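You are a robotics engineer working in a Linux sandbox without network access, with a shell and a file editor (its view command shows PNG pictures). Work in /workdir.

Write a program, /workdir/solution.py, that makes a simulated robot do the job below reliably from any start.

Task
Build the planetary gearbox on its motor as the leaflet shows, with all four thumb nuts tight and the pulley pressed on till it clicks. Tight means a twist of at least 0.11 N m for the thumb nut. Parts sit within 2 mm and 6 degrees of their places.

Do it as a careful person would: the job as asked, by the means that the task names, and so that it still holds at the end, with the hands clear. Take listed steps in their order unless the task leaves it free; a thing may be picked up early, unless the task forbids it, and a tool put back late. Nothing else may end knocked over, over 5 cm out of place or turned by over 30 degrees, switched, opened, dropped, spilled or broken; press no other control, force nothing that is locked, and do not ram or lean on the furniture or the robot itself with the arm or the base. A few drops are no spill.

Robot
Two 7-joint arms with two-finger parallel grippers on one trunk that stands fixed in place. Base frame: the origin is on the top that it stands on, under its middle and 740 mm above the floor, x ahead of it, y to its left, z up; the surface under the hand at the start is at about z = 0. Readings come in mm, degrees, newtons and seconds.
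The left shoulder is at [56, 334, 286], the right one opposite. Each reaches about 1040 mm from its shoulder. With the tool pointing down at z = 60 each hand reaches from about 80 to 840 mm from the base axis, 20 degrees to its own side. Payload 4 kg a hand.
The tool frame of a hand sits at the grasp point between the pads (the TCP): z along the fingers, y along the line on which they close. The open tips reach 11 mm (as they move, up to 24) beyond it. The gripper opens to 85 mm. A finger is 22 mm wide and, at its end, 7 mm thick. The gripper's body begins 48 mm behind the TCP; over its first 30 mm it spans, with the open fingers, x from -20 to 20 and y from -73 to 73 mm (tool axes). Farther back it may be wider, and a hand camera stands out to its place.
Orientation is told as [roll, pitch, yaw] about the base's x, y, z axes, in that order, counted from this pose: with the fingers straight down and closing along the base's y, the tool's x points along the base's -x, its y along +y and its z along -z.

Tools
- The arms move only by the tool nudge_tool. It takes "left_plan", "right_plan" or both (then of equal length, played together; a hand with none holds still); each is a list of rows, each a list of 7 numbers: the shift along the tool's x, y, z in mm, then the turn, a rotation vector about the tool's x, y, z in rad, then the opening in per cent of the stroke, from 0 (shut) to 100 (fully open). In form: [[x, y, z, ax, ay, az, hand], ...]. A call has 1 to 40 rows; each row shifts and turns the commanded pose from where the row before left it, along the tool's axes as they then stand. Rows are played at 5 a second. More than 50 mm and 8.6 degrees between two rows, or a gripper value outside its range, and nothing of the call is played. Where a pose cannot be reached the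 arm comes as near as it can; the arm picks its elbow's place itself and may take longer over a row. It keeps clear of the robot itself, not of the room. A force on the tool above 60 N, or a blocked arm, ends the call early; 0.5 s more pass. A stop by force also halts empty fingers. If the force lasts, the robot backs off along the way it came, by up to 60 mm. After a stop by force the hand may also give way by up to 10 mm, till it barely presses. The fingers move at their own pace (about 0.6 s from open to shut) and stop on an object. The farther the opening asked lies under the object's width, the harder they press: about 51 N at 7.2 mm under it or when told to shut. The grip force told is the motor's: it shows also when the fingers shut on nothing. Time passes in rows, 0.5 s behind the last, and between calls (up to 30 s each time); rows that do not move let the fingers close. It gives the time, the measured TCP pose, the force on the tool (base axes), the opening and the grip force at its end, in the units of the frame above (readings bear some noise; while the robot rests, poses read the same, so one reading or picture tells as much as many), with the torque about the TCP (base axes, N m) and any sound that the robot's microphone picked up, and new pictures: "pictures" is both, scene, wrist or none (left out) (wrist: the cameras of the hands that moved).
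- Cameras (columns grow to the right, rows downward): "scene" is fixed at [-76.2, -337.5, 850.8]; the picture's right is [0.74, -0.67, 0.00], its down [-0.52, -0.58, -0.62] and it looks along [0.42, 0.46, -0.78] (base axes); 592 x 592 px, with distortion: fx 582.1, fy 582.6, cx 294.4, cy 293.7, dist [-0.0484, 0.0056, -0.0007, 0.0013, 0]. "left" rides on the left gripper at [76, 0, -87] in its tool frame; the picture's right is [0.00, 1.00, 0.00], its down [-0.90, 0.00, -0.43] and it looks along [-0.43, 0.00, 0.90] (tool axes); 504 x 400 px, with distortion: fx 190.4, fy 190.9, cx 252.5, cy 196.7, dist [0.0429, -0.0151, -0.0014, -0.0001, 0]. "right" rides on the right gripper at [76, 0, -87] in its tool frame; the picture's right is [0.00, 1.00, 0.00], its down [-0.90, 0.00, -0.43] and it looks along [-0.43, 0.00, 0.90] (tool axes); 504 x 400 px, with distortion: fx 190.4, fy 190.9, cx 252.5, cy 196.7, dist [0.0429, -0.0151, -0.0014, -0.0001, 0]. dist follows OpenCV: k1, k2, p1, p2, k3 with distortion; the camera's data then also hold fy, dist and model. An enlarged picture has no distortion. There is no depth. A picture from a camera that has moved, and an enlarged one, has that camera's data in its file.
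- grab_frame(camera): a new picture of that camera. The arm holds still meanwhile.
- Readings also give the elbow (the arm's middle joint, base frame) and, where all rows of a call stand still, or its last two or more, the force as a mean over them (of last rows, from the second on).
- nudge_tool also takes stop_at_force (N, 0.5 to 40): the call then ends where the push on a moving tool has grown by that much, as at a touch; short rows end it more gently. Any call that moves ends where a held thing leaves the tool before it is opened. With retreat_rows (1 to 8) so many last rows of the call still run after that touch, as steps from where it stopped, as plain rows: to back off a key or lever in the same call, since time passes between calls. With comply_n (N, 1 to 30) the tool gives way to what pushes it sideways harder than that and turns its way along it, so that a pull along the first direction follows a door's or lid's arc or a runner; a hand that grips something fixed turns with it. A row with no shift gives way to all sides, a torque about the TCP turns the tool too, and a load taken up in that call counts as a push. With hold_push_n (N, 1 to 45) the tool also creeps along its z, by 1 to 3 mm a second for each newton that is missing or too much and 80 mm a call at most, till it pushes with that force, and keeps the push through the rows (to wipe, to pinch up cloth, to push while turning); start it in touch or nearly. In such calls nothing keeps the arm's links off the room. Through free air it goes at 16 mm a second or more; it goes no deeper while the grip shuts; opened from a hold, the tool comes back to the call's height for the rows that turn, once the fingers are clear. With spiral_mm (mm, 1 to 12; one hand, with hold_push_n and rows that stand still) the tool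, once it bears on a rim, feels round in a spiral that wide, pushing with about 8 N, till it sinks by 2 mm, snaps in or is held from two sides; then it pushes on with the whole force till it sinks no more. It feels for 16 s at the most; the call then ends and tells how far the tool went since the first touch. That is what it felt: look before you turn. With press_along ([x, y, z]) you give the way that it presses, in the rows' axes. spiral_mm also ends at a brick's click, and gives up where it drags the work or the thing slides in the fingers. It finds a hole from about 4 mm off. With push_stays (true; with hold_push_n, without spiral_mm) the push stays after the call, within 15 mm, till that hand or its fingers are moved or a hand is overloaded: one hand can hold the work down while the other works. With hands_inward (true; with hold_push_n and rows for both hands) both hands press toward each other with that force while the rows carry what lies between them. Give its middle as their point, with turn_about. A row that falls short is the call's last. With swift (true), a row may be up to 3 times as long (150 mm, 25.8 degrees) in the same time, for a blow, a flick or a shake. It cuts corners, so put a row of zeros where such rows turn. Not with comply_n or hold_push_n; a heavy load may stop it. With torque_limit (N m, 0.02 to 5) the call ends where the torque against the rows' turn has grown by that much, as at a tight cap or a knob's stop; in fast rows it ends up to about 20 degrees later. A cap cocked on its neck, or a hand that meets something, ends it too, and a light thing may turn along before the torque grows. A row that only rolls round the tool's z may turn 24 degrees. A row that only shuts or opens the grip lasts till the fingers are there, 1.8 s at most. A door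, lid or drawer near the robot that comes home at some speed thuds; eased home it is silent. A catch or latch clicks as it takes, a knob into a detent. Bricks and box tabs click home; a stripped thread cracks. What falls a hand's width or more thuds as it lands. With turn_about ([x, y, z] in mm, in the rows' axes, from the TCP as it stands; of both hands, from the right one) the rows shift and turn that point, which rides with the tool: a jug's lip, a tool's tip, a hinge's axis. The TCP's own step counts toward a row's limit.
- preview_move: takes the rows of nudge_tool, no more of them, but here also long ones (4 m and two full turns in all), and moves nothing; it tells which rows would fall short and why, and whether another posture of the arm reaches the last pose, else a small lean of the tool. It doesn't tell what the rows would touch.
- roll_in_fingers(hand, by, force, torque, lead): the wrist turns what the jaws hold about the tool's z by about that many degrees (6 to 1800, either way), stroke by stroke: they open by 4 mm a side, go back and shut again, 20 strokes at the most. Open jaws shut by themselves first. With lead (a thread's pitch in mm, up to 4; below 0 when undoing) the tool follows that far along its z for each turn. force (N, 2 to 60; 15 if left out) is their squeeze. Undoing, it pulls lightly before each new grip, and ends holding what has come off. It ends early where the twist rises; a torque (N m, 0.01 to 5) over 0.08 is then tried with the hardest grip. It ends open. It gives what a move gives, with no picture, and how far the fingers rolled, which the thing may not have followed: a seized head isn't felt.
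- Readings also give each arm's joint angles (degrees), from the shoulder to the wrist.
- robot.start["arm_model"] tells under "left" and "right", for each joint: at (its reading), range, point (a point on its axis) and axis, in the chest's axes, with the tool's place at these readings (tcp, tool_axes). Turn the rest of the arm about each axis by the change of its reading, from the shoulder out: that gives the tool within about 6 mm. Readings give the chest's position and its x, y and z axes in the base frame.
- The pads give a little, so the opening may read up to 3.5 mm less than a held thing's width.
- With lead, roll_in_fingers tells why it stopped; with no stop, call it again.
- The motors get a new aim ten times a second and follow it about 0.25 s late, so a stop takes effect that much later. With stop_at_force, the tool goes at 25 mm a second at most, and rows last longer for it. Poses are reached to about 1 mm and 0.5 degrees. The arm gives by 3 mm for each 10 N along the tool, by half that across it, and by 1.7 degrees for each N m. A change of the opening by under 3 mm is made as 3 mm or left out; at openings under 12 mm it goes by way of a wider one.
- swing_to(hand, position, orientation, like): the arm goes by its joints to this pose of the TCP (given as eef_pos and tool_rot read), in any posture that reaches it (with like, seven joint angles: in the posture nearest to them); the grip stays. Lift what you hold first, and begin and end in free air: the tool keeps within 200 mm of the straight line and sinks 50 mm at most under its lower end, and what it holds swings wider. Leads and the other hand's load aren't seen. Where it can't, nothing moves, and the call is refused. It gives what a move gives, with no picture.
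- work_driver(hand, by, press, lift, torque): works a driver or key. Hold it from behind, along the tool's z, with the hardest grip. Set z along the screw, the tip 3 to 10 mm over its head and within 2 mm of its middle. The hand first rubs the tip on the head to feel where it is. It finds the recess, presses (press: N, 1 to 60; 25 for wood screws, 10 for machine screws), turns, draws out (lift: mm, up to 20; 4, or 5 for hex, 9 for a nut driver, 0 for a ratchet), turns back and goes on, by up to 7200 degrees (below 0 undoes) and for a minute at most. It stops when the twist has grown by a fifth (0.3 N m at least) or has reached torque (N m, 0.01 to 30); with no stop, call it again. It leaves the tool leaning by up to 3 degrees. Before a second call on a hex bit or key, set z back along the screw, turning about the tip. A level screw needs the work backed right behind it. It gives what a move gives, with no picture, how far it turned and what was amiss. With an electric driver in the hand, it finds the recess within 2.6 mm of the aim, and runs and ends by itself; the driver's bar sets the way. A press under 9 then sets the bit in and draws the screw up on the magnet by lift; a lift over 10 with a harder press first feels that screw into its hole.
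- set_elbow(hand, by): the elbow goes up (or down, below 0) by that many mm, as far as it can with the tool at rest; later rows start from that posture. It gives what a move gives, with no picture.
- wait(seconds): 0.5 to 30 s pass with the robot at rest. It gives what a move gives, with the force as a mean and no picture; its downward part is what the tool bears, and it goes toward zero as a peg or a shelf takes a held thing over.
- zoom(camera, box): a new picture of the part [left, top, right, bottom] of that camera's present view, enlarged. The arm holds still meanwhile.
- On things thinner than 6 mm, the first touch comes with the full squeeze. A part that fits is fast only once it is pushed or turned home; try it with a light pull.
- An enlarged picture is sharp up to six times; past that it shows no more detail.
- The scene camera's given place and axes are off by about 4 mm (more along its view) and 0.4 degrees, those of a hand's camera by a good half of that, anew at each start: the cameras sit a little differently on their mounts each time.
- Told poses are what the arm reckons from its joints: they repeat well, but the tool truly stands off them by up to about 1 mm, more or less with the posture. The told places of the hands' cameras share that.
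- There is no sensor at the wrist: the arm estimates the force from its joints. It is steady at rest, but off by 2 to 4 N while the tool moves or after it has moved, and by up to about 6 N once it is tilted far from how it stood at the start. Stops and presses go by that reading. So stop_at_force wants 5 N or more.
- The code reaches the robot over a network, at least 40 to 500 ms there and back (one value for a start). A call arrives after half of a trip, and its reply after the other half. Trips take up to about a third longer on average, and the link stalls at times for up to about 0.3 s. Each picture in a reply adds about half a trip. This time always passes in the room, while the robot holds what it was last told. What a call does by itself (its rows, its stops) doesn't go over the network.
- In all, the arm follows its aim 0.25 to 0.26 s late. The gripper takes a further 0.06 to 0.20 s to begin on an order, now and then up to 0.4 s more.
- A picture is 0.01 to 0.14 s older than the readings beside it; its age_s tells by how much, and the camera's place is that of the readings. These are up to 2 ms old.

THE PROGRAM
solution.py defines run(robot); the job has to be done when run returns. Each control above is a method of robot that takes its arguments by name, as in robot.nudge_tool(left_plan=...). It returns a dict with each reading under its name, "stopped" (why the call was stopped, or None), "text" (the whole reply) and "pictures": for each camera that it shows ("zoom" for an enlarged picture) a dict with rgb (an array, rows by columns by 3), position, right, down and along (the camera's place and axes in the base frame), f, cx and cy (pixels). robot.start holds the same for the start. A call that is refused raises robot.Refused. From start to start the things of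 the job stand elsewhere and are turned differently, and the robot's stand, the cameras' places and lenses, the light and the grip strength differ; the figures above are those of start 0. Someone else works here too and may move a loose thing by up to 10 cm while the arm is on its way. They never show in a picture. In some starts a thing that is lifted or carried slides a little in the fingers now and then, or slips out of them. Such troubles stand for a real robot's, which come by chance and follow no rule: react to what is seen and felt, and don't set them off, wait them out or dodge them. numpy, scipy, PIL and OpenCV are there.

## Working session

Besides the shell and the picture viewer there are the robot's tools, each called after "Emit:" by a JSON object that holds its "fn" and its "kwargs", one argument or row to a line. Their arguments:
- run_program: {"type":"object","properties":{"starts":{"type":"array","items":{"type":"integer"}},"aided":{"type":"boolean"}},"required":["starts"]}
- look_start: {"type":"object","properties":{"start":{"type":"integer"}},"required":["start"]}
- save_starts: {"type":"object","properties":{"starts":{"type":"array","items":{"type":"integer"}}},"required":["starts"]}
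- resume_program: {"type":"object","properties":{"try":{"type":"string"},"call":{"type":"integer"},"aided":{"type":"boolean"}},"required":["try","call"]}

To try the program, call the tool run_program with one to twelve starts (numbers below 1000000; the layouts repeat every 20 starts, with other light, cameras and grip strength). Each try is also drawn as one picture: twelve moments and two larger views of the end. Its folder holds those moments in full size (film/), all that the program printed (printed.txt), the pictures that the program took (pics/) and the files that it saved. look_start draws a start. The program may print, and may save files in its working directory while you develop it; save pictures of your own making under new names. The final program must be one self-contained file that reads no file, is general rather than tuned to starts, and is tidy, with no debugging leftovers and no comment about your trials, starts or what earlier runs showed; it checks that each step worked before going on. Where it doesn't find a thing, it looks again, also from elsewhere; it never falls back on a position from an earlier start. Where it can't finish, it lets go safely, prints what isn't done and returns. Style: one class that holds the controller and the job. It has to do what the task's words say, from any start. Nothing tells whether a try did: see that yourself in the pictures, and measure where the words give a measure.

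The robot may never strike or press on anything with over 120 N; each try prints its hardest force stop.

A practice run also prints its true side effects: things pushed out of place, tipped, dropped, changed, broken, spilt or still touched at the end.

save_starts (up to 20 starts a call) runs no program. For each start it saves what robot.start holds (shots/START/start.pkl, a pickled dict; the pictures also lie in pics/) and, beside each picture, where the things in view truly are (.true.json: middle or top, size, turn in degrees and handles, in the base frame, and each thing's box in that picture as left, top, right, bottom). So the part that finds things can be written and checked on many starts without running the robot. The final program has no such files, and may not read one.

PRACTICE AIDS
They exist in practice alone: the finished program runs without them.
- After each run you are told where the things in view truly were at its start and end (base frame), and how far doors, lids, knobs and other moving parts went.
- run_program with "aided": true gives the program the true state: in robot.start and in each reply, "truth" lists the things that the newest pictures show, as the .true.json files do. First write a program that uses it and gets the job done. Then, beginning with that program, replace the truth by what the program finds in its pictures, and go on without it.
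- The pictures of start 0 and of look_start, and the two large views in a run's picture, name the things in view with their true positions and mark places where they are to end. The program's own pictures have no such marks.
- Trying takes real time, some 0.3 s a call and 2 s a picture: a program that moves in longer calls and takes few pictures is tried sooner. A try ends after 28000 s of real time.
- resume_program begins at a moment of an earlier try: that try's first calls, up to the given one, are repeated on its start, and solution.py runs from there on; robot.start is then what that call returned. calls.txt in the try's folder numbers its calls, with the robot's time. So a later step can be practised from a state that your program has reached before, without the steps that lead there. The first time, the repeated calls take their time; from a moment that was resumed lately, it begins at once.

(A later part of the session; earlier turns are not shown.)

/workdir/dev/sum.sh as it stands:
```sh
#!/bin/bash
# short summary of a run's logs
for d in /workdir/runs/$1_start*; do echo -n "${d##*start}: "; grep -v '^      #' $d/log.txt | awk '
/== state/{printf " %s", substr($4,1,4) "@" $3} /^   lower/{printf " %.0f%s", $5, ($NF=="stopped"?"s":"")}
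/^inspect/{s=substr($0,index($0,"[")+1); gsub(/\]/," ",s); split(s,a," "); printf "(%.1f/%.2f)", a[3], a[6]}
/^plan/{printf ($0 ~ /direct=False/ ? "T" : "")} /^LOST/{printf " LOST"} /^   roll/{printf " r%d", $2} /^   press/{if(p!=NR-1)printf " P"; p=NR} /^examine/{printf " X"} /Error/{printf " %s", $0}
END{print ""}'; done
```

Emit:
{"fn": "run_program", "kwargs": {
  "starts": [1,5,8,11,12,14,15,6],
  "aided": true
}}

```text
start 1: the program ran to its end; ended at 1925 s after 552 calls; force stops 0; side effects: none; picture: runs/027_start1/film.png
truly, at the start (base frame, mm): sun gear middle [447.0, 148.0, 9.0], turned -102.0 degrees; planet carrier middle [207.0, -130.0, 14.0], turned -170.0 degrees; ring gear middle [154.0, -16.0, 9.0], turned -40.0 degrees; planet gear middle [376.0, 209.0, 9.0], turned 125.0 degrees; planet gear middle [416.0, 15.0, 9.0], turned -21.0 degrees; planet gear middle [317.0, 272.0, 9.0], turned -164.0 degrees; output plate middle [346.0, 105.0, 17.0], turned -82.0 degrees; gearbox cover middle [323.0, -326.0, 12.0], turned 126.0 degrees; output bearing middle [310.0, -115.0, 15.0], turned -90.0 degrees; thumb nut middle [438.0, -194.0, 7.0], turned 96.0 degrees; thumb nut middle [433.0, -118.0, 7.0], turned 144.0 degrees; thumb nut middle [379.0, -51.0, 7.0], turned -158.0 degrees; thumb nut middle [257.0, -62.0, 7.0], turned -29.0 degrees; belt pulley middle [316.0, 182.0, 9.0], turned 118.0 degrees; leaflet middle [587.0, -19.0, 133.0], turned -89.0 degrees
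truly, at the end (base frame, mm): sun gear middle [320.0, 10.0, 65.0], turned -109.0 degrees; planet carrier middle [320.0, 10.0, 64.0], turned 144.0 degrees; ring gear middle [320.0, 10.0, 58.0], turned -90.0 degrees; planet gear middle [311.0, -3.0, 65.0], turned 26.0 degrees; planet gear middle [336.0, 8.0, 65.0], turned -4.0 degrees; planet gear middle [314.0, 24.0, 65.0], turned 116.0 degrees; output plate middle [320.0, 9.0, 90.0], turned -96.0 degrees; gearbox cover middle [320.0, 10.0, 78.0], turned 90.0 degrees; output bearing middle [320.0, 9.0, 87.0], turned 118.0 degrees; thumb nut middle [344.0, 34.0, 96.0], turned 93.0 degrees; thumb nut middle [296.0, -14.0, 96.0], turned 130.0 degrees; thumb nut middle [296.0, 34.0, 96.0], turned -71.0 degrees; thumb nut middle [344.0, -14.0, 96.0], turned 23.0 degrees; belt pulley middle [320.0, 9.0, 100.0], turned 143.0 degrees

start 5: the program ran to its end; ended at 1655 s after 492 calls; force stops 0; side effects: none; picture: runs/027_start5/film.png
truly, at the start (base frame, mm): sun gear middle [323.0, 203.0, 9.0], turned -74.0 degrees; planet carrier middle [405.0, 187.0, 14.0], turned 77.0 degrees; ring gear middle [222.0, 228.0, 9.0], turned -105.0 degrees; planet gear middle [318.0, 111.0, 9.0], turned 151.0 degrees; planet gear middle [94.0, 90.0, 9.0], turned 42.0 degrees; planet gear middle [318.0, 324.0, 9.0], turned 123.0 degrees; output plate middle [403.0, -47.0, 17.0], turned -90.0 degrees; gearbox cover middle [334.0, -198.0, 12.0], turned -61.0 degrees; output bearing middle [310.0, -115.0, 15.0], turned -90.0 degrees; thumb nut middle [262.0, 16.0, 7.0], turned 16.0 degrees; thumb nut middle [273.0, -62.0, 7.0], turned 65.0 degrees; thumb nut middle [74.0, -194.0, 7.0], turned 92.0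 degrees; thumb nut middle [420.0, 100.0, 7.0], turned -17.0 degrees; belt pulley middle [172.0, -85.0, 9.0], turned 7.0 degrees; leaflet middle [561.0, -33.0, 133.0], turned -93.0 degrees
truly, at the end (base frame, mm): sun gear middle [320.0, 10.0, 65.0], turned -59.0 degrees; planet carrier middle [320.0, 10.0, 64.0], turned 153.0 degrees; ring gear middle [320.0, 10.0, 58.0], turned -180.0 degrees; planet gear middle [336.0, 11.0, 65.0], turned -145.0 degrees; planet gear middle [313.0, -4.0, 65.0], turned 1.0 degrees; output plate middle [320.0, 10.0, 90.0], turned -87.0 degrees; gearbox cover middle [320.0, 10.0, 78.0], turned 0.0 degrees; output bearing middle [320.0, 10.0, 87.0], turned -80.0 degrees; thumb nut middle [344.0, 34.0, 96.0], turned 89.0 degrees; thumb nut middle [344.0, -14.0, 96.0], turned 76.0 degrees; thumb nut middle [296.0, -14.0, 96.0], turned -157.0 degrees; thumb nut middle [296.0, 34.0, 96.0], turned -46.0 degrees; belt pulley middle [320.0, 10.0, 100.0], turned -9.0 degrees

start 8: the program ran to its end; ended at 2087 s after 728 calls; force stops 0; side effects: none; picture: runs/027_start8/film.png
truly, at the start (base frame, mm): sun gear middle [158.0, 228.0, 9.0], turned -53.0 degrees; planet carrier middle [452.0, 235.0, 14.0], turned -156.0 degrees; ring gear middle [204.0, 346.0, 9.0], turned -16.0 degrees; planet gear middle [442.0, 86.0, 9.0], turned 125.0 degrees; planet gear middle [461.0, 148.0, 9.0], turned 74.0 degrees; planet gear middle [438.0, 360.0, 9.0], turned -164.0 degrees; output plate middle [262.0, 215.0, 17.0], turned 152.0 degrees; gearbox cover middle [283.0, -256.0, 12.0], turned 66.0 degrees; output bearing middle [310.0, -15.0, 15.0], turned -90.0 degrees; thumb nut middle [317.0, 308.0,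 7.0], turned 126.0 degrees; thumb nut middle [152.0, 82.0, 7.0], turned 17.0 degrees; thumb nut middle [401.0, 20.0, 7.0], turned -135.0 degrees; thumb nut middle [313.0, -75.0, 7.0], turned 171.0 degrees; belt pulley middle [133.0, -143.0, 9.0], turned -19.0 degrees; leaflet middle [608.0, 68.0, 133.0], turned -91.0 degrees
truly, at the end (base frame, mm): planet carrier middle [320.0, 110.0, 64.0], turned -85.0 degrees; ring gear middle [320.0, 110.0, 58.0], turned 0.0 degrees; planet gear middle [311.0, 123.0, 65.0], turned 106.0 degrees; planet gear middle [336.0, 111.0, 65.0], turned 133.0 degrees; planet gear middle [313.0, 96.0, 65.0], turned -73.0 degrees; output plate middle [320.0, 110.0, 90.0], turned 155.0 degrees; gearbox cover middle [320.0, 110.0, 78.0], turned 90.0 degrees; output bearing middle [320.0, 110.0, 87.0], turned -81.0 degrees; thumb nut middle [344.0, 86.0, 96.0], turned 57.0 degrees; thumb nut middle [296.0, 134.0, 96.0], turned 15.0 degrees; thumb nut middle [296.0, 86.0, 96.0], turned -177.0 degrees; thumb nut middle [344.0, 134.0, 96.0], turned 141.0 degrees; belt pulley middle [320.0, 110.0, 100.0], turned 25.0 degrees

start 11: the program ran to its end; ended at 1603 s after 547 calls; force stops 0; side effects: none; picture: runs/027_start11/film.png
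truly, at the start (base frame, mm): sun gear middle [221.0, 146.0, 9.0], turned -36.0 degrees; planet carrier middle [181.0, 24.0, 14.0], turned -106.0 degrees; ring gear middle [337.0, 290.0, 9.0], turned -98.0 degrees; planet gear middle [161.0, 353.0, 9.0], turned -17.0 degrees; planet gear middle [109.0, 216.0, 9.0], turned 19.0 degrees; planet gear middle [299.0, 363.0, 9.0], turned -89.0 degrees; output plate middle [304.0, 169.0, 17.0], turned 135.0 degrees; gearbox cover middle [338.0, -62.0, 12.0], turned -32.0 degrees; output bearing middle [260.0, -65.0, 15.0], turned -90.0 degrees; thumb nut middle [140.0, 109.0, 7.0], turned -136.0 degrees; thumb nut middle [394.0, -203.0, 7.0], turned -31.0 degrees; thumb nut middle [398.0, 59.0, 7.0], turned -53.0 degrees; thumb nut middle [378.0, 13.0, 7.0], turned -5.0 degrees; belt pulley middle [249.0, 294.0, 9.0], turned -110.0 degrees; leaflet middle [543.0, 87.0, 133.0], turned -87.0 degrees
truly, at the end (base frame, mm): sun gear middle [270.0, 60.0, 65.0], turned -53.0 degrees; ring gear middle [270.0, 60.0, 59.0], turned 0.0 degrees; planet gear middle [262.0, 74.0, 65.0], turned -127.0 degrees; output plate middle [270.0, 60.0, 90.0], turned 149.0 degrees; gearbox cover middle [270.0, 60.0, 78.0], turned -90.0 degrees; output bearing middle [270.0, 60.0, 87.0], turned -78.0 degrees; thumb nut middle [294.0, 36.0, 96.0], turned -123.0 degrees; thumb nut middle [294.0, 84.0, 96.0], turned -2.0 degrees; thumb nut middle [246.0, 84.0, 96.0], turned -36.0 degrees; thumb nut middle [246.0, 36.0, 96.0], turned 7.0 degrees; belt pulley middle [270.0, 60.0, 100.0], turned -126.0 degrees

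start 12: the program ran to its end; ended at 1652 s after 537 calls; force stops 0; side effects: none; picture: runs/027_start12/film.png
truly, at the start (base frame, mm): sun gear middle [347.0, 281.0, 9.0], turned 123.0 degrees; planet carrier middle [174.0, 266.0, 14.0], turned 2.0 degrees; ring gear middle [375.0, 73.0, 9.0], turned -103.0 degrees; planet gear middle [235.0, 224.0, 9.0], turned 71.0 degrees; planet gear middle [363.0, 152.0, 9.0], turned 123.0 degrees; planet gear middle [248.0, 98.0, 9.0], turned -143.0 degrees; output plate middle [270.0, 159.0, 17.0], turned -4.0 degrees; gearbox cover middle [71.0, -175.0, 12.0], turned 92.0 degrees; output bearing middle [260.0, -165.0, 15.0], turned -90.0 degrees; thumb nut middle [228.0, -259.0, 7.0], turned 84.0 degrees; thumb nut middle [366.0, -99.0, 7.0], turned 23.0 degrees; thumb nut middle [198.0, -84.0, 7.0], turned -33.0 degrees; thumb nut middle [319.0, -198.0, 7.0], turned 148.0 degrees; belt pulley middle [188.0, -1.0, 9.0], turned -67.0 degrees; leaflet middle [545.0, 33.0, 133.0], turned -91.0 degrees
truly, at the end (base frame, mm): sun gear middle [270.0, -40.0, 65.0], turned 92.0 degrees; ring gear middle [270.0, -40.0, 58.0], turned -180.0 degrees; planet gear middle [261.0, -27.0, 65.0], turned 112.0 degrees; gearbox cover middle [270.0, -40.0, 78.0], turned -90.0 degrees; output bearing middle [270.0, -40.0, 87.0], turned -80.0 degrees; thumb nut middle [294.0, -64.0, 96.0], turned 133.0 degrees; thumb nut middle [246.0, -64.0, 96.0], turned -61.0 degrees; thumb nut middle [246.0, -16.0, 96.0], turned 1.0 degrees; thumb nut middle [294.0, -16.0, 96.0], turned 92.0 degrees; belt pulley middle [270.0, -40.0, 100.0], turned -102.0 degrees

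start 14: the program ran to its end; ended at 1637 s after 492 calls; force stops 0; side effects: none; picture: runs/027_start14/film.png
truly, at the start (base frame, mm): sun gear middle [142.0, -233.0, 9.0], turned -18.0 degrees; planet carrier middle [112.0, -108.0, 14.0], turned -117.0 degrees; ring gear middle [449.0, 206.0, 9.0], turned 131.0 degrees; planet gear middle [94.0, 26.0, 9.0], turned -46.0 degrees; planet gear middle [204.0, -108.0, 9.0], turned -179.0 degrees; planet gear middle [191.0, -12.0, 9.0], turned 15.0 degrees; output plate middle [361.0, 52.0, 17.0], turned 104.0 degrees; gearbox cover middle [360.0, -361.0, 12.0], turned 17.0 degrees; output bearing middle [260.0, -165.0, 15.0], turned -90.0 degrees; thumb nut middle [137.0, -48.0, 7.0], turned -111.0 degrees; thumb nut middle [88.0, -40.0, 7.0], turned -69.0 degrees; thumb nut middle [408.0, -49.0, 7.0], turned 100.0 degrees; thumb nut middle [299.0, 88.0, 7.0], turned -48.0 degrees; belt pulley middle [30.0, -187.0, 9.0], turned 97.0 degrees; leaflet middle [545.0, -88.0, 133.0], turned -89.0 degrees
truly, at the end (base frame, mm): sun gear middle [270.0, -40.0, 65.0], turned -2.0 degrees; planet carrier middle [270.0, -40.0, 64.0], turned -88.0 degrees; ring gear middle [270.0, -40.0, 59.0], turned 0.0 degrees; planet gear middle [286.0, -40.0, 65.0], turned -71.0 degrees; planet gear middle [262.0, -27.0, 65.0], turned -10.0 degrees; output plate middle [270.0, -40.0, 90.0], turned 32.0 degrees; gearbox cover middle [270.0, -40.0, 78.0], turned 0.0 degrees; output bearing middle [270.0, -40.0, 87.0], turned -84.0 degrees; thumb nut middle [294.0, -64.0, 96.0], turned -157.0 degrees; thumb nut middle [246.0, -64.0, 96.0], turned -21.0 degrees; thumb nut middle [294.0, -16.0, 96.0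], turned 26.0 degrees; thumb nut middle [246.0, -16.0, 96.0], turned -78.0 degrees; belt pulley middle [270.0, -40.0, 100.0], turned 142.0 degrees

start 15: the program ran to its end; ended at 1513 s after 475 calls; force stops 0; side effects: none; picture: runs/027_start15/film.png
truly, at the start (base frame, mm): sun gear middle [221.0, -103.0, 9.0], turned 118.0 degrees; planet carrier middle [241.0, 103.0, 14.0], turned -96.0 degrees; ring gear middle [331.0, 102.0, 9.0], turned -63.0 degrees; planet gear middle [290.0, 230.0, 9.0], turned 131.0 degrees; planet gear middle [149.0, -110.0, 9.0], turned -166.0 degrees; planet gear middle [223.0, 11.0, 9.0], turned 125.0 degrees; output plate middle [467.0, 114.0, 17.0], turned -158.0 degrees; gearbox cover middle [162.0, -252.0, 12.0], turned 49.0 degrees; output bearing middle [310.0, -215.0, 15.0], turned -90.0 degrees; thumb nut middle [459.0, -19.0, 7.0], turned 154.0 degrees; thumb nut middle [373.0, -258.0, 7.0], turned -147.0 degrees; thumb nut middle [150.0, -69.0, 7.0], turned 115.0 degrees; thumb nut middle [409.0, -214.0, 7.0], turned -127.0 degrees; belt pulley middle [268.0, 177.0, 9.0], turned -143.0 degrees; leaflet middle [594.0, -179.0, 133.0], turned -90.0 degrees
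truly, at the end (base frame, mm): sun gear middle [320.0, -90.0, 65.0], turned 123.0 degrees; planet carrier middle [320.0, -90.0, 64.0], turned -90.0 degrees; ring gear middle [320.0, -90.0, 58.0], turned -90.0 degrees; planet gear middle [313.0, -103.0, 65.0], turned -135.0 degrees; planet gear middle [336.0, -89.0, 65.0], turned 74.0 degrees; output plate middle [320.0, -90.0, 90.0], turned 150.0 degrees; gearbox cover middle [320.0, -90.0, 78.0], turned 0.0 degrees; output bearing middle [320.0, -90.0, 87.0], turned -73.0 degrees; thumb nut middle [296.0, -66.0, 96.0], turned 167.0 degrees; thumb nut middle [344.0, -66.0, 96.0], turned -132.0 degrees; thumb nut middle [344.0, -114.0, 96.0], turned -98.0 degrees; thumb nut middle [296.0, -114.0, 96.0], turned -129.0 degrees; belt pulley middle [320.0, -90.0, 100.0], turned 153.0 degrees

start 6: the program ran to its end; ended at 5748 s after 1290 calls; force stops 17, the hardest at 87 N; side effects: none; picture: runs/027_start6/film.png
truly, at the start (base frame, mm): sun gear middle [360.0, -275.0, 9.0], turned -85.0 degrees; planet carrier middle [187.0, 44.0, 14.0], turned -100.0 degrees; ring gear middle [261.0, -108.0, 9.0], turned 91.0 degrees; planet gear middle [320.0, -61.0, 9.0], turned 80.0 degrees; planet gear middle [240.0, -205.0, 9.0], turned 152.0 degrees; planet gear middle [397.0, 108.0, 9.0], turned 41.0 degrees; output plate middle [209.0, 168.0, 17.0], turned -98.0 degrees; gearbox cover middle [238.0, -402.0, 12.0], turned -40.0 degrees; output bearing middle [310.0, -315.0, 15.0], turned -90.0 degrees; thumb nut middle [432.0, -255.0, 7.0], turned -140.0 degrees; thumb nut middle [373.0, -441.0, 7.0], turned -123.0 degrees; thumb nut middle [314.0, 0.0, 7.0], turned -171.0 degrees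; thumb nut middle [159.0, -269.0, 7.0], turned 102.0 degrees; leaflet middle [610.0, -136.0, 133.0], turned -88.0 degrees; spacer middle [430.0, -760.0, 9.0], turned -90.0 degrees; pinion middle [240.0, -715.0, 4.0], turned -90.0 degrees
truly, at the end (base frame, mm): 
RuntimeError: the nut cannot be taken
```

```bash
cd /workdir/dev; ./sum.sh 027 | cut -c1-900
```

```text
1:  sun@46 57(1.5/0.71) carr@68 50(0.0/0.75) ring@93T 50(0.5/0.64) plan@133 56(0.5/0.71) plan@157 72s(18.0/0.59) P(0.6/0.71) plan@194 72s(14.5/0.57) P(0.9/0.75) plat@234 73(-0.0/0.83) cove@257T 67(-0.8/0.76) bear@299 LOST X X 101(19.0/0.78) P(0.3/0.85) nut@377 95s r930 r900 r321 r2(1.3/0.78) nut@408 95s r940 r900 r296 r61 r90 r27 r2(1.2/0.71) nut@448 95s r970 r900 r296 r90 r0(1.6/0.85) nut@480 95s r980 r900 r271 r61 r1(1.3/0.82) pull@512 104s 105s 93(2.9/0.69) P(1.6/0.69) end@552
11:  sun@46 56(0.2/0.71) carr@68 50(0.0/0.76) ring@90 50(-0.0/0.66) plan@113T 66s(10.3/0.67) P(1.5/0.73) plan@169T 72s(17.3/0.56) P(0.2/0.65) plan@227T 55(0.6/0.69) plat@268 73(0.2/0.83) cove@291 71s 71s(-1.3/0.70) bear@315 100(17.5/0.55) P(5.4/0.73) P(0.1/0.76) nut@361 95 r930 r900 r322 r32 r2(0.8/0.76) nut@396 95s r920 r900 r329 r12 r17 r90 r2(1.2/0.75) nut@436 95 r950 r900 r296 r2(0.9/0.82) nut@464 95 r970 r900 r270 r1(1.1/0.80) pull@492T 93(1.4/0.82) P(-0.1/0.86) end@547
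12:  sun@46 56(0.1/0.72) carr@71T 50(-0.0/0.80) ring@110 50(0.1/0.67) plan@133 72s(14.1/0.55) P(1.9/0.71) plan@172 72s(17.3/0.59) P(0.3/0.65) P(0.6/0.66) plan@221T 56(0.9/0.73) plat@262 73(-0.3/0.73) cove@285 67(0.1/0.74) bear@307 102(19.9/0.76) P(0.2/0.78) nut@344 95 r900 r900 r361 r2(0.7/0.82) nut@372 95 r900 r900 r322 r2(1.0/0.79) nut@400 95 r940 r900 r329 r90 r1(1.1/0.83) nut@432T 95s r1000 r900 r245 r2(1.0/0.81) pull@480T 104s 105s 92(2.3/0.77) P(1.0/0.86) end@537
14:  sun@49T 56(0.6/0.69) carr@88 53s(-0.5/0.75) ring@113 50(0.1/0.64) plan@136 56(1.1/0.69) plan@160 71s(17.2/0.55) P(0.7/0.64) plan@197T 56(0.8/0.64) plat@238 73(0.1/0.75) cove@261 67(-0.6/0.78) bear@286 103 101(19.6/0.63) P(-0.3/0.80) nut@327 95s r900 r900 r360 r2(1.1/0.79) nut@355T 95 r900 r900 r374 r1(1.5/0.76) nut@400 95s r940 r900 r322 r1(1.3/0.72) nut@428 95 r930 r900 r322 r2(1.7/0.82) pull@456 93(1.5/0.74) P(0.1/0.79) end@492
15:  sun@46 56(0.7/0.62) carr@68 50(-0.2/0.71) ring@90 50(0.3/0.66) plan@113 56(1.0/0.67) plan@137 71s(-0.2/0.60) P(-0.2/0.63) plan@176 56(0.8/0.61) plat@203 73(0.2/0.75) cove@226T 67(-0.7/0.73) bear@265 103s 101(18.2/0.70) P(-0.1/0.78) P(-0.2/0.84) nut@312 95 r940 r900 r322 r47 r2(1.3/0.72) nut@344 95s r960 r900 r296 r41 r90 r0(0.9/0.72) nut@380 95s r1000 r900 r270 r63 r2(1.3/0.76) nut@412 96s r900 r900 r450 r1(1.3/0.73) pull@440 93(1.3/0.86) P(0.3/0.80) end@475
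5:  sun@46 56(1.6/0.62) carr@68 54s 54s(0.4/0.76) ring@92T 50(0.2/0.66) plan@135 56(0.7/0.72) plan@159 56(0.5/0.69) plan@186 56(0.7/0.72) plat@213 73(-0.0/0.84) cove@236 X 67(-0.2/0.77) bear@278 102(19.6/0.72) P(-0.2/0.80) nut@315T 95 r890 r900 r373 r43 r2(0.8/0.85) nut@364 95 r890 r900 r372 r2(1.2/0.79) nut@392 95 r940 r900 r322 r90 r2(1.1/0.80) nut@424 95s r930 r900 r322 r19 r2(1.4/0.88) pull@456 93(1.3/0.80) P(-0.1/0.78) end@492
6:  sun@49 56(1.0/0.69) carr@71 50s(0.3/0.71) ring@93 50(0.1/0.65) plan@116 56(1.1/0.71) plan@140T 72s(17.6/0.62) P(0.9/0.76) P(0.7/0.71) plan@208 72s(17.2/0.62) P(0.4/0.73) plat@246T LOST X 73(-0.1/0.69) cove@302T 73s 67(-0.5/0.80) bear@346T 102s(19.4/0.68) P(-0.1/0.87) nut@398 95s r950 r900 r303 r23 r90 r62 r1(1.4/0.81) nut@438 LOST X 96s r970 r900 r451 r90 r90 r90 r1(1.4/0.80) nut@504T 95s r920 r900 r322 r2(1.2/0.79) nut@549 91 r930 r900 r720 r90 r90 r90 r90(-2.6/0.74) r930 r900 r900 r90 r90 r90 r90(-1.9/0.75) r930 r900 r900 r90 r90 r90 r90(-2.7/0.78) r930 r900 r900 r0 r90 r90 r90(-3.3/0.75) r930 r900 r900 r90 r90 r90 r90(-2.4/0.79) r930 r900 r900 r90 r90 r90 r90(-2.8/0.80) r930 r900 r900 r90 r90 r90 r90(-1.8/0.76) r930 r900 r900 r90 r90 r90 r90(-2.9/0.79) r930 r900 r900 r90 r90 r90 r90(-3.2/0.77) r930 r900 r900 r90 r90 r90 r90(-0.3/0.16) X X XTTT X XT X XT X XT X XT XT X XT X XT X X 
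8:  sun@46T XT 56(0.5/0.72) carr@108 50(0.3/0.76) ring@130T 50(0.2/0.66) plan@170 56(0.7/0.73) plan@194 71s(17.4/0.60) P(17.8/0.59) P(0.3/0.69) plan@250 72s(13.4/0.56) P(11.6/0.68) P(11.6/0.66) X 56(1.0/0.70) plat@343T 73(0.3/0.80) cove@383T 67(-0.6/0.72) bear@425 103(20.9/0.67) P(5.2/0.71) P(5.8/0.72) P(5.4/0.72) P(0.6/0.65) nut@498 95 r910 r900 r329 r2(1.2/0.73) nut@526 96s r930 r900 r296 r11 r90 r20 r90(1.2/0.76) r22 r11 r22 r2(1.3/0.75) nut@587 96s r950 r900 r322 r90 r2(1.0/0.76) nut@619T 95 r940 r900 r321 r90 r90 r90 r90(0.8/0.82) r1 r2(1.0/0.80) pull@692 94(1.7/0.82) P(0.4/0.81) end@728
```

```bash
cd /workdir/runs && grep -c crack 027*/text.txt; awk '/== state 549/{p=1} p' 027_start6/log.txt | cut -c1-215 | head -48; grep -h '^found' 027_start6/log.txt
```

```text
027_start1/text.txt:0
027_start11/text.txt:0
027_start12/text.txt:0
027_start14/text.txt:0
027_start15/text.txt:0
027_start5/text.txt:0
027_start6/text.txt:0
027_start8/text.txt:0
== state 549 nut
plan nut [ 395.48 -525.19   -2.86] namespace(hand='right', turned=np.int64(330), tilt=0, offset=0, direct=True, cost=np.float64(0.04312128259535678))
      #550 t1658 nudge r [296.9, -166.3, 190.2] [-0.2, -0.1, 159.5] F[-0.3, 0.2, -0.9] w70.8/0 J[37, 6, 3, 124, -1, 49, -54]   
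      #551 t1662 swing r [395.2, -526.2, 189.9] [-0.2, -0.1, 150.3] F[-1.4, 1.2, -0.6] w70.8/0 J[-30, 19, 1, 107, -1, 54, 2]   
      #552 t1664 nudge r [395.5, -525.9, 190.0] [-0.2, -0.1, 149.8] F[-1.6, 1.7, -0.9] w50.5/0 J[-30, 19, 1, 107, -1, 54, 1]   
check nut [ 395.21 -525.5    -2.86] -0.00 0.70 0.94
      true nut [395.0, -525.0, 7.0] yaw 137.00 tilt 180 [0.0, 13.0]
      #554 t1666 nudge r [395.0, -525.8, 51.4] [-0.2, -0.1, 149.8] F[0.2, 1.7, 0.5] w29.5/0 J[-30, 34, 1, 117, -2, 30, 2] {'stop_at_force': None}  
check nut [ 394.8  -525.51   -2.86] -0.00 0.64 0.87
      true nut [395.0, -525.0, 7.0] yaw 137.00 tilt 180 [0.0, 13.0]
      #556 t1668 nudge r [394.9, -525.4, 41.7] [-0.2, -0.1, 149.8] F[-1.5, 1.0, -0.2] w29.5/0 J[-30, 35, 1, 117, -2, 28, 2]   
      #557 t1670 nudge r [394.9, -525.5, 24.8] [-0.2, -0.1, 149.8] F[-0.9, 1.3, 0.9] w29.5/0 J[-30, 38, 1, 118, -2, 25, 2] {'stop_at_force': 10}  
take nut off [ 0.08 -0.06  0.43]
      #558 t1672 nudge r [394.8, -525.8, 26.2] [-0.2, -0.1, 149.8] F[-1.2, 1.7, 3.2] w19.2/38 J[-30, 37, 1, 118, -2, 25, 2]   
grip 19.20 37.50
      #559 t1673 nudge r [394.7, -525.8, 45.5] [-0.2, 0.0, 149.8] F[-0.5, 1.4, -1.5] w19.2/37 J[-30, 35, 1, 117, -2, 28, 2]   
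hold nut moved [-0.26  0.   -0.  ] tilt 0.15 spin 0.00 0.74 | free [-0.58 -0.04  0.29] 0.61 0.75
      true in hand [ 0.21 -0.76 -3.31] tilt 180 yaw -133.00 w 19.20
      #561 t1676 nudge r [394.8, -525.4, 190.4] [-0.2, -0.1, 149.8] F[0.1, 0.7, -1.3] w19.2/38 J[-29, 18, 2, 108, -1, 54, 1]   
      #562 t1679 swing r [344.6, -213.5, 189.8] [-0.3, 0.0, 169.9] F[-0.1, 0.4, 0.0] w19.2/38 J[19, 9, -3, 121, 0, 50, -32]   
      #563 t1680 nudge r [344.7, -214.0, 164.6] [-0.3, 0.0, 169.9] F[-0.7, 0.8, -0.4] w19.2/38 J[19, 12, -3, 124, 1, 44, -33]   
      #564 t1682 nudge r [345.4, -214.0, 135.2] [-0.3, 0.0, 169.9] F[0.0, 1.0, 0.3] w19.2/38 J[22, 16, 0, 126, 0, 38, -31] {'stop_at_force': 12}  
hold nut moved [-0.04 -0.02 -0.01] tilt 0.29 spin 0.00 0.76 | free [-0.35 -0.03  0.24] 0.67 0.71
      true in hand [-0.01  0.18 -3.61] tilt 180 yaw -133.10 w 19.20
      #566 t1684 nudge r [345.2, -213.9, 126.6] [-0.3, 0.0, 169.9] F[-0.8, 1.3, -0.6] w19.2/38 J[22, 17, 0, 127, 0, 36, -31] {'stop_at_force': 15}  
   line [ 0.09 -0.09 -0.41] [0.23 0.11 0.06]
      #567 t1686 nudge r [345.1, -213.8, 120.3] [-0.3, 0.0, 169.9] F[-0.4, 1.4, -0.8] w19.2/38 J[22, 18, 0, 127, 0, 35, -31] {'stop_at_force': 9}  
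   lower (0, 0, 0) 91.29 [-0.4, 1.4, -0.8] None
      #568 t1750 roll_ r [343.5, -214.1, 119.9] [0.2, -0.1, -40.6] F[-0.4, 1.4, 0.1] w29.2/0 J[79, 50, 94, 130, -56, 68, -175] {'by': 1800, 'force': 15, 'torque': 0.13, 'lead': 0.8}  
   roll 930.00 6 None [ 343.5 -214.1  119.9] None
      #569 t1822 roll_ r [343.5, -213.3, 120.7] [0.2, -0.2, -40.0] F[0.1, 0.9, -0.2] w29.2/0 J[79, 50, 94, 129, -56, 68, -175] {'by': 1800, 'force': 15, 'torque': 0.13, 'lead': 0.8}  
   roll 900.00 6 None [ 343.5 -213.3  120.7] None
      #570 t1886 roll_ r [343.3, -214.0, 121.1] [0.1, -0.6, -40.1] F[-0.9, 1.9, -0.5] w28.5/0 J[80, 50, 94, 130, -56, 68, -175] {'by': 1800, 'force': 15, 'torque': 0.13, 'lead': 0.8}  
   roll 720.00 5 None [ 343.3 -214.   121.1] None
      #571 t1887 nudge r [343.2, -214.5, 149.9] [0.1, -0.7, -40.1] F[-0.8, 1.9, -1.1] w28.5/0 J[82, 52, 102, 127, -53, 75, -175]   
      #572 t1895 swing r [344.8, -213.2, 149.7] [-0.3, -0.1, 169.9] F[-1.1, -0.2, 0.7] w28.5/0 J[22, 14, 1, 125, -1, 41, -31]   
      #573 t1897 nudge r [344.7, -214.0, 117.8] [-0.3, -0.2, 169.8] F[-0.4, 1.4, -0.1] w28.5/0 J[22, 18, 1, 128, -1, 34, -31] {'stop_at_force': 10}  
      #574 t1905 roll_ r [344.4, -214.4, 117.9] [-0.1, 0.0, 79.9] F[-0.7, 1.1, 0.3] w29.2/0 J[41, 18, 24, 128, -13, 35, -108] {'by': 90, 'force': 50, 'torque': 0.2, 'lead': 0.8}  
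   roll 90.00 2 None [ 344.4 -214.4  117.9] None
      #575 t1906 nudge r [344.4, -214.1, 150.0] [-0.2, 0.0, 79.9] F[-0.3, 0.0, -1.3] w28.8/0 J[44, 14, 26, 126, -9, 42, -112]   
      #576 t1911 swing r [344.8, -213.8, 149.8] [0.1, -0.2, 169.6] F[-0.5, 0.6, -0.2] w28.8/0 J[23, 14, 1, 125, 0, 42, -32]   
      #577 t1914 nudge r [344.8, -213.9, 117.7] [0.2, -0.2, 169.6] F[0.7, 0.9, 1.1] w28.8/0 J[23, 18, 1, 127, 0, 35, -32] {'stop_at_force': 10}  
      #578 t1921 roll_ r [344.6, -213.9, 117.8] [-0.3, 0.0, 80.0] F[-0.7, -0.2, -1.1] w29.2/0 J[41, 18, 24, 128, -13, 35, -108] {'by': 90, 'force': 50, 'torque': 0.2, 'lead': 0.8}  
   roll 90.00 2 None [ 344.6 -213.9  117.8] None
      #579 t1923 nudge r [344.3, -213.6, 149.8] [-0.3, -0.1, 80.0] F[-0.8, 1.3, -1.5] w28.8/0 J[44, 14, 26, 126, -9, 42, -112]   
      #580 t1928 swing r [344.5, -213.6, 149.9] [-0.1, 0.1, 169.8] F[-0.1, 1.2, -0.4] w28.8/0 J[22, 14, 0, 125, 0, 41, -32]   
      #581 t1930 nudge r [344.6, -213.8, 117.4] [0.0, 0.0, 169.8] F[0.2, 0.0, -0.6] w28.8/0 J[22, 18, 0, 128, 0, 34, -32] {'stop_at_force': 10}  
      #582 t1937 roll_ r [344.8, -214.2, 117.5] [-0.1, -0.2, 80.1] F[0.1, 2.0, -0.2] w28.8/0 J[41, 18, 24, 128, -13, 35, -108] {'by': 90, 'force': 50, 'torque': 0.2, 'lead': 0.8}  
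found plate[211, 167]0.83 nut[433, -255]0.94 nut[374, -439]0.93 cover[240, -400]0.74 planet[398, 107]0.67 planet[242, -204]0.65 nut[314, 1]0.87 planet[322, -62]0.62 nut[162, -268]0.84 sun[361, -275]0.69 carrier[187, 46]0.67 pulley[128, -444]0.81 bearing[312, -313]0.55 ring[261, -107]0.56
```

View /workdir/runs/027_start6/film.png

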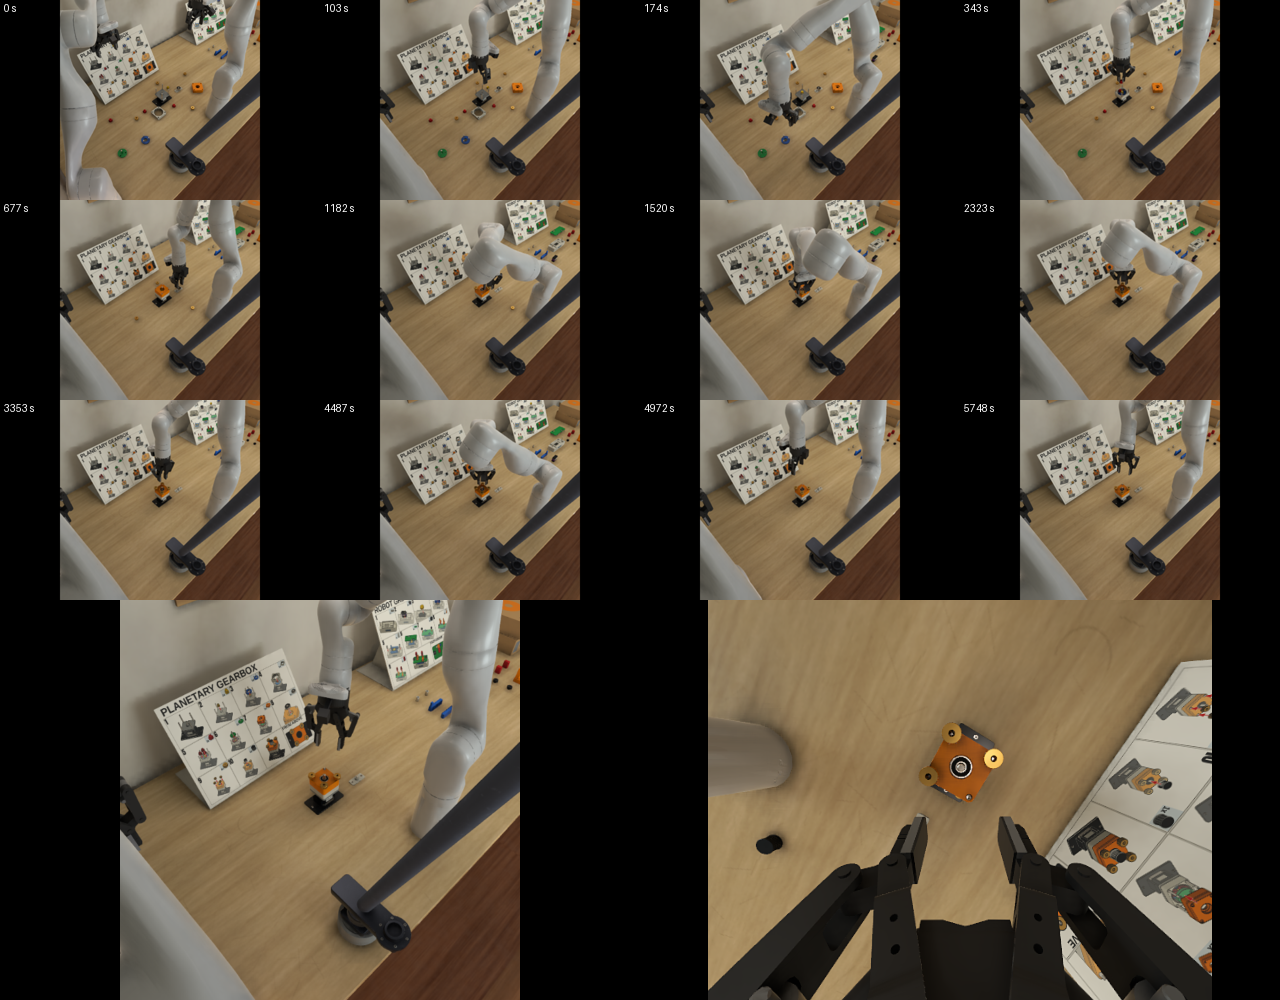

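```bash
cd /workdir/runs && awk '/== state 549/{p=1} p' 027_start6/log.txt | awk '/inspect nut/{n++} n>=10' | grep -E '^(inspect|examine|plan|check|grip|take|released|hold|LOST|traces)|true nut|passed its limit|blocked' | cut -c1-190 | sed 's/namespace//; s/np.int64//g; s/np.float64//g' | head -60
```

```text
inspect nut [-3.09  0.38 -0.27] 0.21 0.00 0.16 False
examine nut [ 321.38 -190.     79.79] found [ 321.12 -189.74   87.95] 179.25 -180.00 0.60 0.02 [837, 841, 845]
traces [(array([ 342., -224.]), 0.82), (array([ 312., -296.]), 0.11)]
examine nut [ 342.14 -224.48    5.87] found [ 341.68 -226.1     6.43] 0.64 -0.00 0.52 0.43 [850, 854, 858]
plan nut [ 341.75 -226.08    0.18] (hand='right', turned=(310), tilt=0, offset=0, direct=True, cost=(206.3454595006944))
check nut [ 341.33 -225.92    0.18] -0.00 0.72 0.87
      #863 t4665 nudge r [355.6, -217.3, 85.1] [-0.7, 0.8, 130.6] F[1.8, 2.4, -5.3] w46.0/21 J[22, 23, 1, 129, 0, 27, -71] {'stop_at_force': None} stopped in row 6 (right hand): the force on
plan nut [ 341.33 -225.92    0.18] (hand='right', turned=(295), tilt=0, offset=0, direct=True, cost=(206.2068712619661))
check nut [ 341.46 -225.81    0.18] -0.00 0.64 0.86
check nut [ 340.75 -225.41    0.2 ] -0.00 0.59 0.75
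take nut off [  6.1   -4.6  -15.21]
traces [(array([ 341., -224.]), 0.6)]
examine nut [ 340.74 -224.03    9.14] found [ 341.46 -226.06    6.9 ] 0.31 -0.00 0.51 0.42 [877, 881, 885]
plan nut [ 341.49 -226.06    0.65] (hand='right', turned=(300), tilt=-21, offset=0, direct=False, cost=(144.79480465244424))
check nut [ 341.5  -226.2     0.66] -0.00 0.74 0.85
      #890 t4732 nudge r [346.2, -227.7, 107.7] [-0.7, -22.5, 120.6] F[-0.6, 1.0, 3.7] w28.5/1 J[-2, 26, -2, 124, -27, 45, -38] {'stop_at_force': None} stopped in row 6 (right hand): the for
plan nut [ 341.5  -226.2     0.66] (hand='right', turned=(300), tilt=-14, offset=0, direct=False, cost=(136.7196672394442))
check nut [ 341.61 -226.09    0.66] -0.00 0.69 0.84
plan nut [ 341.61 -226.09    0.66] (hand='right', turned=(120), tilt=21, offset=0, direct=False, cost=(143.8646458679764))
check nut [ 342.19 -225.85    0.66] -0.00 0.62 0.31
      #900 t4758 nudge r [346.7, -227.3, 107.9] [0.5, 22.2, -59.3] F[0.6, -0.4, 4.2] w27.2/1 J[-3, 26, -4, 123, -25, 45, 140] {'stop_at_force': None} stopped in row 6 (right hand): the force
plan nut [ 342.19 -225.85    0.66] (hand='right', turned=(115), tilt=0, offset=0, direct=True, cost=(162.32871341288325))
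check nut [ 330.98 -237.44    0.66] -0.00 0.15 0.02
traces []
traces [(array([142., 458.]), 0.05), (array([315., 407.]), 0.23), (array([101., 409.]), 0.14), (array([-23., 383.]), 0.15), (array([ 94., 372.]), 0.26), (array([ 62., 283.]), 0.2), (array([3
examine nut [317.79 211.7    8.95] found [330.48 220.46   9.95] 28.81 -12.74 0.10 0.00 [917, 921, 925]
      #927 t4825 swing l [331.2, 385.7, 195.5] [-3.7, 0.7, -160.1] F[-1.2, -2.2, -0.7] w70.0/0 J[-5, 5, 3, 125, 4, 51, -15]  stopped (left hand): the force on the tool passed its limit at 64
      #928 t4829 swing l [299.7, 385.1, 193.9] [-4.8, 3.2, 169.3] F[1.0, -1.1, 1.9] w70.0/0 J[-8, -2, 1, 133, 5, 45, 16]  stopped (left hand): the force on the tool passed its limit at 66 N 
traces [(array([516.,  70.]), 0.08), (array([ 342., -226.]), 0.68), (array([ 536., -345.]), 0.13)]
examine nut [ 341.54 -226.45    6.09] found [ 341.66 -226.12    7.15] 0.25 0.00 0.54 0.44 [939, 943, 947]
plan nut [ 341.67 -226.14    0.9 ] (hand='right', turned=(120), tilt=14, offset=0, direct=False, cost=(142.12765372608465))
check nut [ 341.85 -225.89    0.9 ] 0.00 0.69 0.05
traces []
traces [(array([135., 445.]), -0.02), (array([ 79., 441.]), -0.03), (array([103., 405.]), 0.08), (array([314., 407.]), 0.2), (array([-22., 383.]), 0.19), (array([ 26., 386.]), -0.12), (array
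examine nut [ 59.06 282.89   9.34] found [ 61.82 290.82  11.27] 89.99 -89.66 0.17 0.14 [967, 971, 975]
traces [(array([511.,  63.]), 0.06), (array([ 342., -226.]), 0.64), (array([ 533., -343.]), 0.19)]
examine nut [ 341.9  -226.12    6.12] found [ 341.63 -226.      7.  ] 0.49 -0.00 0.50 0.42 [986, 990, 994]
plan nut [ 341.69 -226.      0.75] (hand='right', turned=(120), tilt=14, offset=0, direct=False, cost=(152.13993400654863))
check nut [ 342.15 -225.81    0.75] -0.00 0.82 0.05
traces []
traces [(array([143., 452.]), 0.17), (array([101., 409.]), 0.08), (array([315., 407.]), 0.21), (array([-24., 384.]), 0.17), (array([ 97., 372.]), 0.13), (array([ 54., 284.]), 0.15), (array([
examine nut [318.68 211.88   8.96] found [328.09 217.44  14.93] 105.06 179.49 0.10 0.00 [1011, 1015, 1019]
      #1021 t5075 swing l [327.1, 384.0, 195.7] [-2.9, 0.1, -160.4] F[-0.9, 2.1, -1.4] w70.0/0 J[-10, 4, -1, 125, 4, 51, -14]  stopped (left hand): the force on the tool passed its limit at 
      #1022 t5079 swing l [297.2, 385.1, 193.7] [-5.2, 3.0, 169.2] F[0.8, 0.9, -1.1] w70.0/0 J[-12, -3, -4, 133, 5, 45, 16]  stopped (left hand): the force on the tool passed its limit at 66
traces [(array([514.,  69.]), 0.08), (array([ 342., -226.]), 0.64), (array([ 535., -344.]), 0.16)]
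examine nut [ 341.66 -226.33    6.11] found [ 341.56 -225.99    6.81] 0.32 0.00 0.57 0.47 [1033, 1037, 1041]
plan nut [ 341.59 -225.99    0.56] (hand='right', turned=(120), tilt=14, offset=0, direct=False, cost=(152.63266936167068))
check nut [ 341.8  -226.01    0.56] 0.00 0.63 0.05
traces []
traces [(array([140., 465.]), -0.06), (array([100., 424.]), -0.08), (array([323., 414.]), 0.06), (array([-24., 384.]), 0.15), (array([ 91., 364.]), 0.12), (array([ 58., 283.]), 0.21), (array
examine nut [ 58.17 283.22   9.39] found [ 62.34 290.72   9.99] 89.90 -89.70 0.18 0.14 [1061, 1065, 1069]
traces [(array([513.,  61.]), 0.07), (array([ 342., -226.]), 0.69), (array([ 532., -350.]), 0.24)]
examine nut [ 341.51 -226.41    6.11] found [ 341.63 -226.      6.89] 0.79 -0.00 0.49 0.40 [1080, 1084, 1088]
plan nut [ 341.71 -225.97    0.64] (hand='right', turned=(120), tilt=14, offset=0, direct=False, cost=(154.47684980712734))
check nut [ 341.91 -225.86    0.64] -0.00 0.64 0.05
traces []
traces [(array([142., 454.]), 0.22), (array([ 99., 424.]), -0.09), (array([323., 415.]), 0.03), (array([-24., 384.]), 0.2), (array([ 92., 363.]), 0.1), (array([ 61., 287.]), -0.07), (array([
      #1103 t5284 swing l [328.7, 382.7, 297.4] [-2.0, 1.3, 177.1] F[0.6, 0.4, -1.0] w72.5/0 J[-7, -5, 2, 113, 2, 70, 12]  stopped (left hand): the force on the tool passed its limit at 62 N
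      #1104 t5287 swing l [315.5, 389.0, 270.0] [-6.6, 3.7, -154.0] F[-5.9, -2.7, -7.6] w71.2/0 J[-11, -4, -6, 118, 8, 65, -24]  stopped (left hand): the force on the tool passed its limit a
      #1105 t5289 swing l [330.8, 395.8, 267.5] [-7.9, 8.1, -140.2] F[0.7, -0.4, -2.7] w70.5/0 J[-10, -2, -8, 118, 12, 64, -44]  stopped (left hand): the force on the tool passed its limit a
```

```bash
cd /workdir/runs && for s in 1 8 12; do echo "--- $s"; awk '/== state .* planet/{p=1} /== state .* plate/{p=0} p' 027_start$s/log.txt | grep -E '^(== |hold|   line|   lower|   press|inspect|measure)|true in hand' | awk '/^hold/{h=$0;next} /true in hand/{t=$0;next} /^   line/{print substr(h,12,70); print t} /^   press/{printf "%s/%s ", $2, $3; next} {print}' | cut -c1-150 | sed 's/  */ /g'; done
```

```text
--- 1
== state 133 planet
measure carrier [-0.09 -0.12 50. ] 0.15 0.84
 moved [ 0.03 -0.23 -0.01] tilt 0.12 spin -0.24 0.70 | free [ 0.27 -0.
 true in hand [ 1.04 -0.18 -0.97] tilt 0 yaw -0.12 w 12.70
 line [-0.51 -0.06 0.15] [-0.06 -0.1 -0.04]
 lower (0, 0, 0) 55.84 [-2.6, 1.6, 6.3] None
measure carrier [ 0.04 0.23 50.01] -1.78 0.74
inspect planet [ 0.13 -0.07 0.52] 1.16 44.99 0.71 True
== state 157 planet
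measure carrier [ 0.07 0.23 50.02] -1.77 0.82
 moved [ 0.04 -0.24 -0.02] tilt 0.35 spin -0.40 0.69 | free [ 0.22 -0.
 true in hand [ 0.76 -0.82 -0.53] tilt 0 yaw 0.00 w 12.70
 line [-0.71 0.01 -0.42] [ 0.05 0.24 -0.03]
 lower (0, 0, 0) 72.39 [-0.4, 2.3, 0.5] stopped
measure carrier [ 0.14 -0.19 50.02] -1.68 0.67
inspect planet [-0.14 0.36 17.96] 1.62 170.28 0.59 False
76.97/1.85 71.17/1.30 63.67/1.24 56.77/1.19 55.27/12.46 55.07/21.40 measure carrier [ 0.09 0.47 50.02] -6.40 0.73
inspect planet [-0.1 -0.03 0.59] 0.50 177.79 0.71 True
== state 194 planet
measure carrier [ 0.08 0.48 50.03] -6.41 0.80
 moved [-0. -0.17 0. ] tilt 0.25 spin -1.21 0.67 | free [-0.09 0.
 true in hand [ 1.11 -0.34 -0.38] tilt 0 yaw 1.40 w 12.70
 line [ 0.04 -0.29 -0.57] [ 0.03 0.31 -0.15]
 lower (0, 0, 0) 71.72 [-1.6, 0.6, 2.3] stopped
measure carrier [ 0.4 0.5 50.03] -7.55 0.60
inspect planet [-0.14 -0.21 14.46] 2.55 -29.93 0.57 False
72.47/2.02 71.07/9.04 70.37/17.35 70.17/21.93 69.97/19.71 57.07/2.40 55.27/7.63 55.07/18.57 55.07/22.99 measure carrier [-0.02 0.2 50.03] -6.18 0.65
inspect planet [-0.05 -0.31 0.91] 0.77 -35.28 0.75 True
--- 8
== state 170 planet
measure carrier [-0.06 0.26 50.01] -0.24 0.84
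 moved [ 0.04 0.04 -0.01] tilt 0.25 spin 0.03 0.69 | free [0.21 0.12 
 true in hand [0.4 0.09 0.32] tilt 0 yaw 0.00 w 12.70
 line [-0.17 0.14 -0.09] [-0.15 -0.19 0.21]
 lower (0, 0, 0) 55.91 [-1.3, 0.7, 8.4] None
measure carrier [ 0.21 -0.06 50.01] 1.88 0.69
inspect planet [0.25 0.04 0.74] 0.94 24.14 0.73 True
== state 194 planet
measure carrier [ 0.19 -0.05 50.01] 1.95 0.74
 moved [-0.04 0. 0.04] tilt 0.23 spin -0.30 0.75 | free [-0.37 0.
 true in hand [ 0.36 -0.12 -0.54] tilt 0 yaw 0.32 w 12.70
 line [-0.25 -0.16 -0.35] [ 0.06 0.05 -0.27]
 lower (0, 0, 0) 71.44 [0.6, 1.3, 0.3] stopped
measure carrier [ 0.07 -0.26 50.02] -1.36 0.71
inspect planet [-0.26 0.12 17.44] 2.11 -162.20 0.60 False
76.77/1.64 71.47/6.05 70.57/18.62 70.47/21.44 70.67/26.13 70.47/27.05 70.37/27.86 measure carrier [-0.1 0.09 50.02] 1.20 0.67
inspect planet [ 0.07 0.05 17.76] 2.28 175.77 0.59 False
76.07/1.22 71.17/5.95 70.77/18.55 70.27/19.97 69.47/21.57 69.07/25.18 66.27/32.81 58.57/1.35 55.87/6.95 55.67/20.17 measure carrier [-0.16 -0.09 50.02
inspect planet [0.14 0.26 0.28] 0.33 174.91 0.69 True
== state 250 planet
measure carrier [-0.15 -0.11 50.03] -1.36 0.79
 moved [-0.01 0.07 0.01] tilt 0.21 spin 2.03 0.67 | free [0.07 0.14 
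 true in hand [ 0.45 0.18 -0.6 ] tilt 0 yaw -0.97 w 12.70
 line [ 0.03 -0.08 -1.1 ] [ 0.02 0.03 -0.07]
 lower (0, 0, 0) 71.59 [-1.4, -2.4, 0.7] stopped
measure carrier [ 0.27 0.22 50.03] 0.97 0.58
inspect planet [-0. -0.13 13.43] 1.13 -33.63 0.56 False
72.07/0.54 66.67/1.92 66.37/17.48 65.77/20.61 65.87/23.33 65.87/22.87 65.77/23.14 measure carrier [-0.12 0.04 50.03] 4.33 0.58
inspect planet [-0.04 -0.5 11.55] 1.63 -28.21 0.68 False
70.07/0.51 66.37/6.95 66.17/19.26 66.07/22.12 65.97/23.07 66.17/22.98 66.17/26.12 measure carrier [-0.08 -0.07 50.03] 5.12 0.58
inspect planet [-0.14 -0.38 11.56] 1.67 -30.99 0.66 False
measure carrier [-0.31 -0.32 50.04] 5.15 0.68
 moved [-0.05 0.12 0.02] tilt 0.31 spin -0.59 0.62 | free [-0.14 0.
 true in hand [ 0.19 0.45 -0.1 ] tilt 3 yaw 4.26 w 13.20
 line [-0. -0.16 -0.2 ] [ 0.17 -0.12 -0.11]
 lower (0, 0, 0) 56.50 [-1.1, 1.0, 9.6] None
measure carrier [ 0.12 -0.1 50.04] 4.86 0.67
inspect planet [-0.05 -0.02 1. ] 0.82 -42.20 0.70 True
--- 12
== state 133 planet
measure carrier [-0.15 0.39 50. ] 0.82 0.83
 moved [ 0.04 -0.35 0.01] tilt 0.08 spin -0.20 0.62 | free [ 0. -0.
 true in hand [-0.43 -0.23 0.63] tilt 0 yaw 0.44 w 12.80
 line [-0.52 0.29 -0.52] [ 0.08 -0.08 0.05]
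 lower (0, 0, 0) 71.67 [2.7, 0.6, 1.3] stopped
measure carrier [-0.6 0.07 50.01] 0.85 0.61
inspect planet [ 0.24 0.01 14.09] 1.44 8.87 0.55 False
72.47/2.39 71.67/11.12 71.17/19.57 71.07/21.91 60.77/1.37 55.97/5.21 55.77/17.94 55.77/21.95 measure carrier [-0.27 -0.09 50.01] 0.41 0.68
inspect planet [0.35 0.29 1.86] 1.01 10.50 0.71 True
== state 172 planet
measure carrier [-0.26 -0.07 50.02] 0.45 0.74
 moved [-0.05 -0.38 0.05] tilt 0.22 spin 0.22 0.66 | free [-0.83 -0.3
 true in hand [-0.19 0.34 -0.7 ] tilt 0 yaw -0.01 w 12.80
 line [-0.07 0.13 0.05] [ 0.03 0.04 -0.16]
 lower (0, 0, 0) 71.55 [1.2, -1.2, 0.8] stopped
measure carrier [ 0.06 -0.12 50.02] 0.02 0.63
inspect planet [-0.23 0.08 17.27] 2.02 -176.17 0.59 False
76.27/1.16 71.97/6.67 71.47/15.59 71.37/22.78 71.27/23.48 70.87/23.02 70.87/25.34 measure carrier [-0.48 0.06 50.02] 2.60 0.72
inspect planet [ 0. -0.11 0.34] 0.43 174.43 0.65 False
60.17/1.16 56.17/7.41 55.87/18.13 55.87/20.20 measure carrier [-0.36 0. 50.03] 2.94 0.71
inspect planet [-0.02 -0.1 0.6 ] 0.45 173.71 0.66 True
== state 221 planet
measure carrier [-0.35 -0. 50.03] 2.92 0.78
 moved [ 0.03 -0.35 0.01] tilt 0.20 spin 0.18 0.64 | free [-0.01 -0.1
 true in hand [-0.02 0.68 -0.14] tilt 0 yaw 0.39 w 12.80
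 line [ 0.06 0.65 -0.19] [-0.12 0.2 0.27]
 lower (0, 0, 0) 55.90 [-0.3, -0.3, 6.4] None
measure carrier [-0.25 0.09 50.03] 3.67 0.59
inspect planet [-0.46 -0.03 0.95] 0.65 -55.54 0.73 True
```

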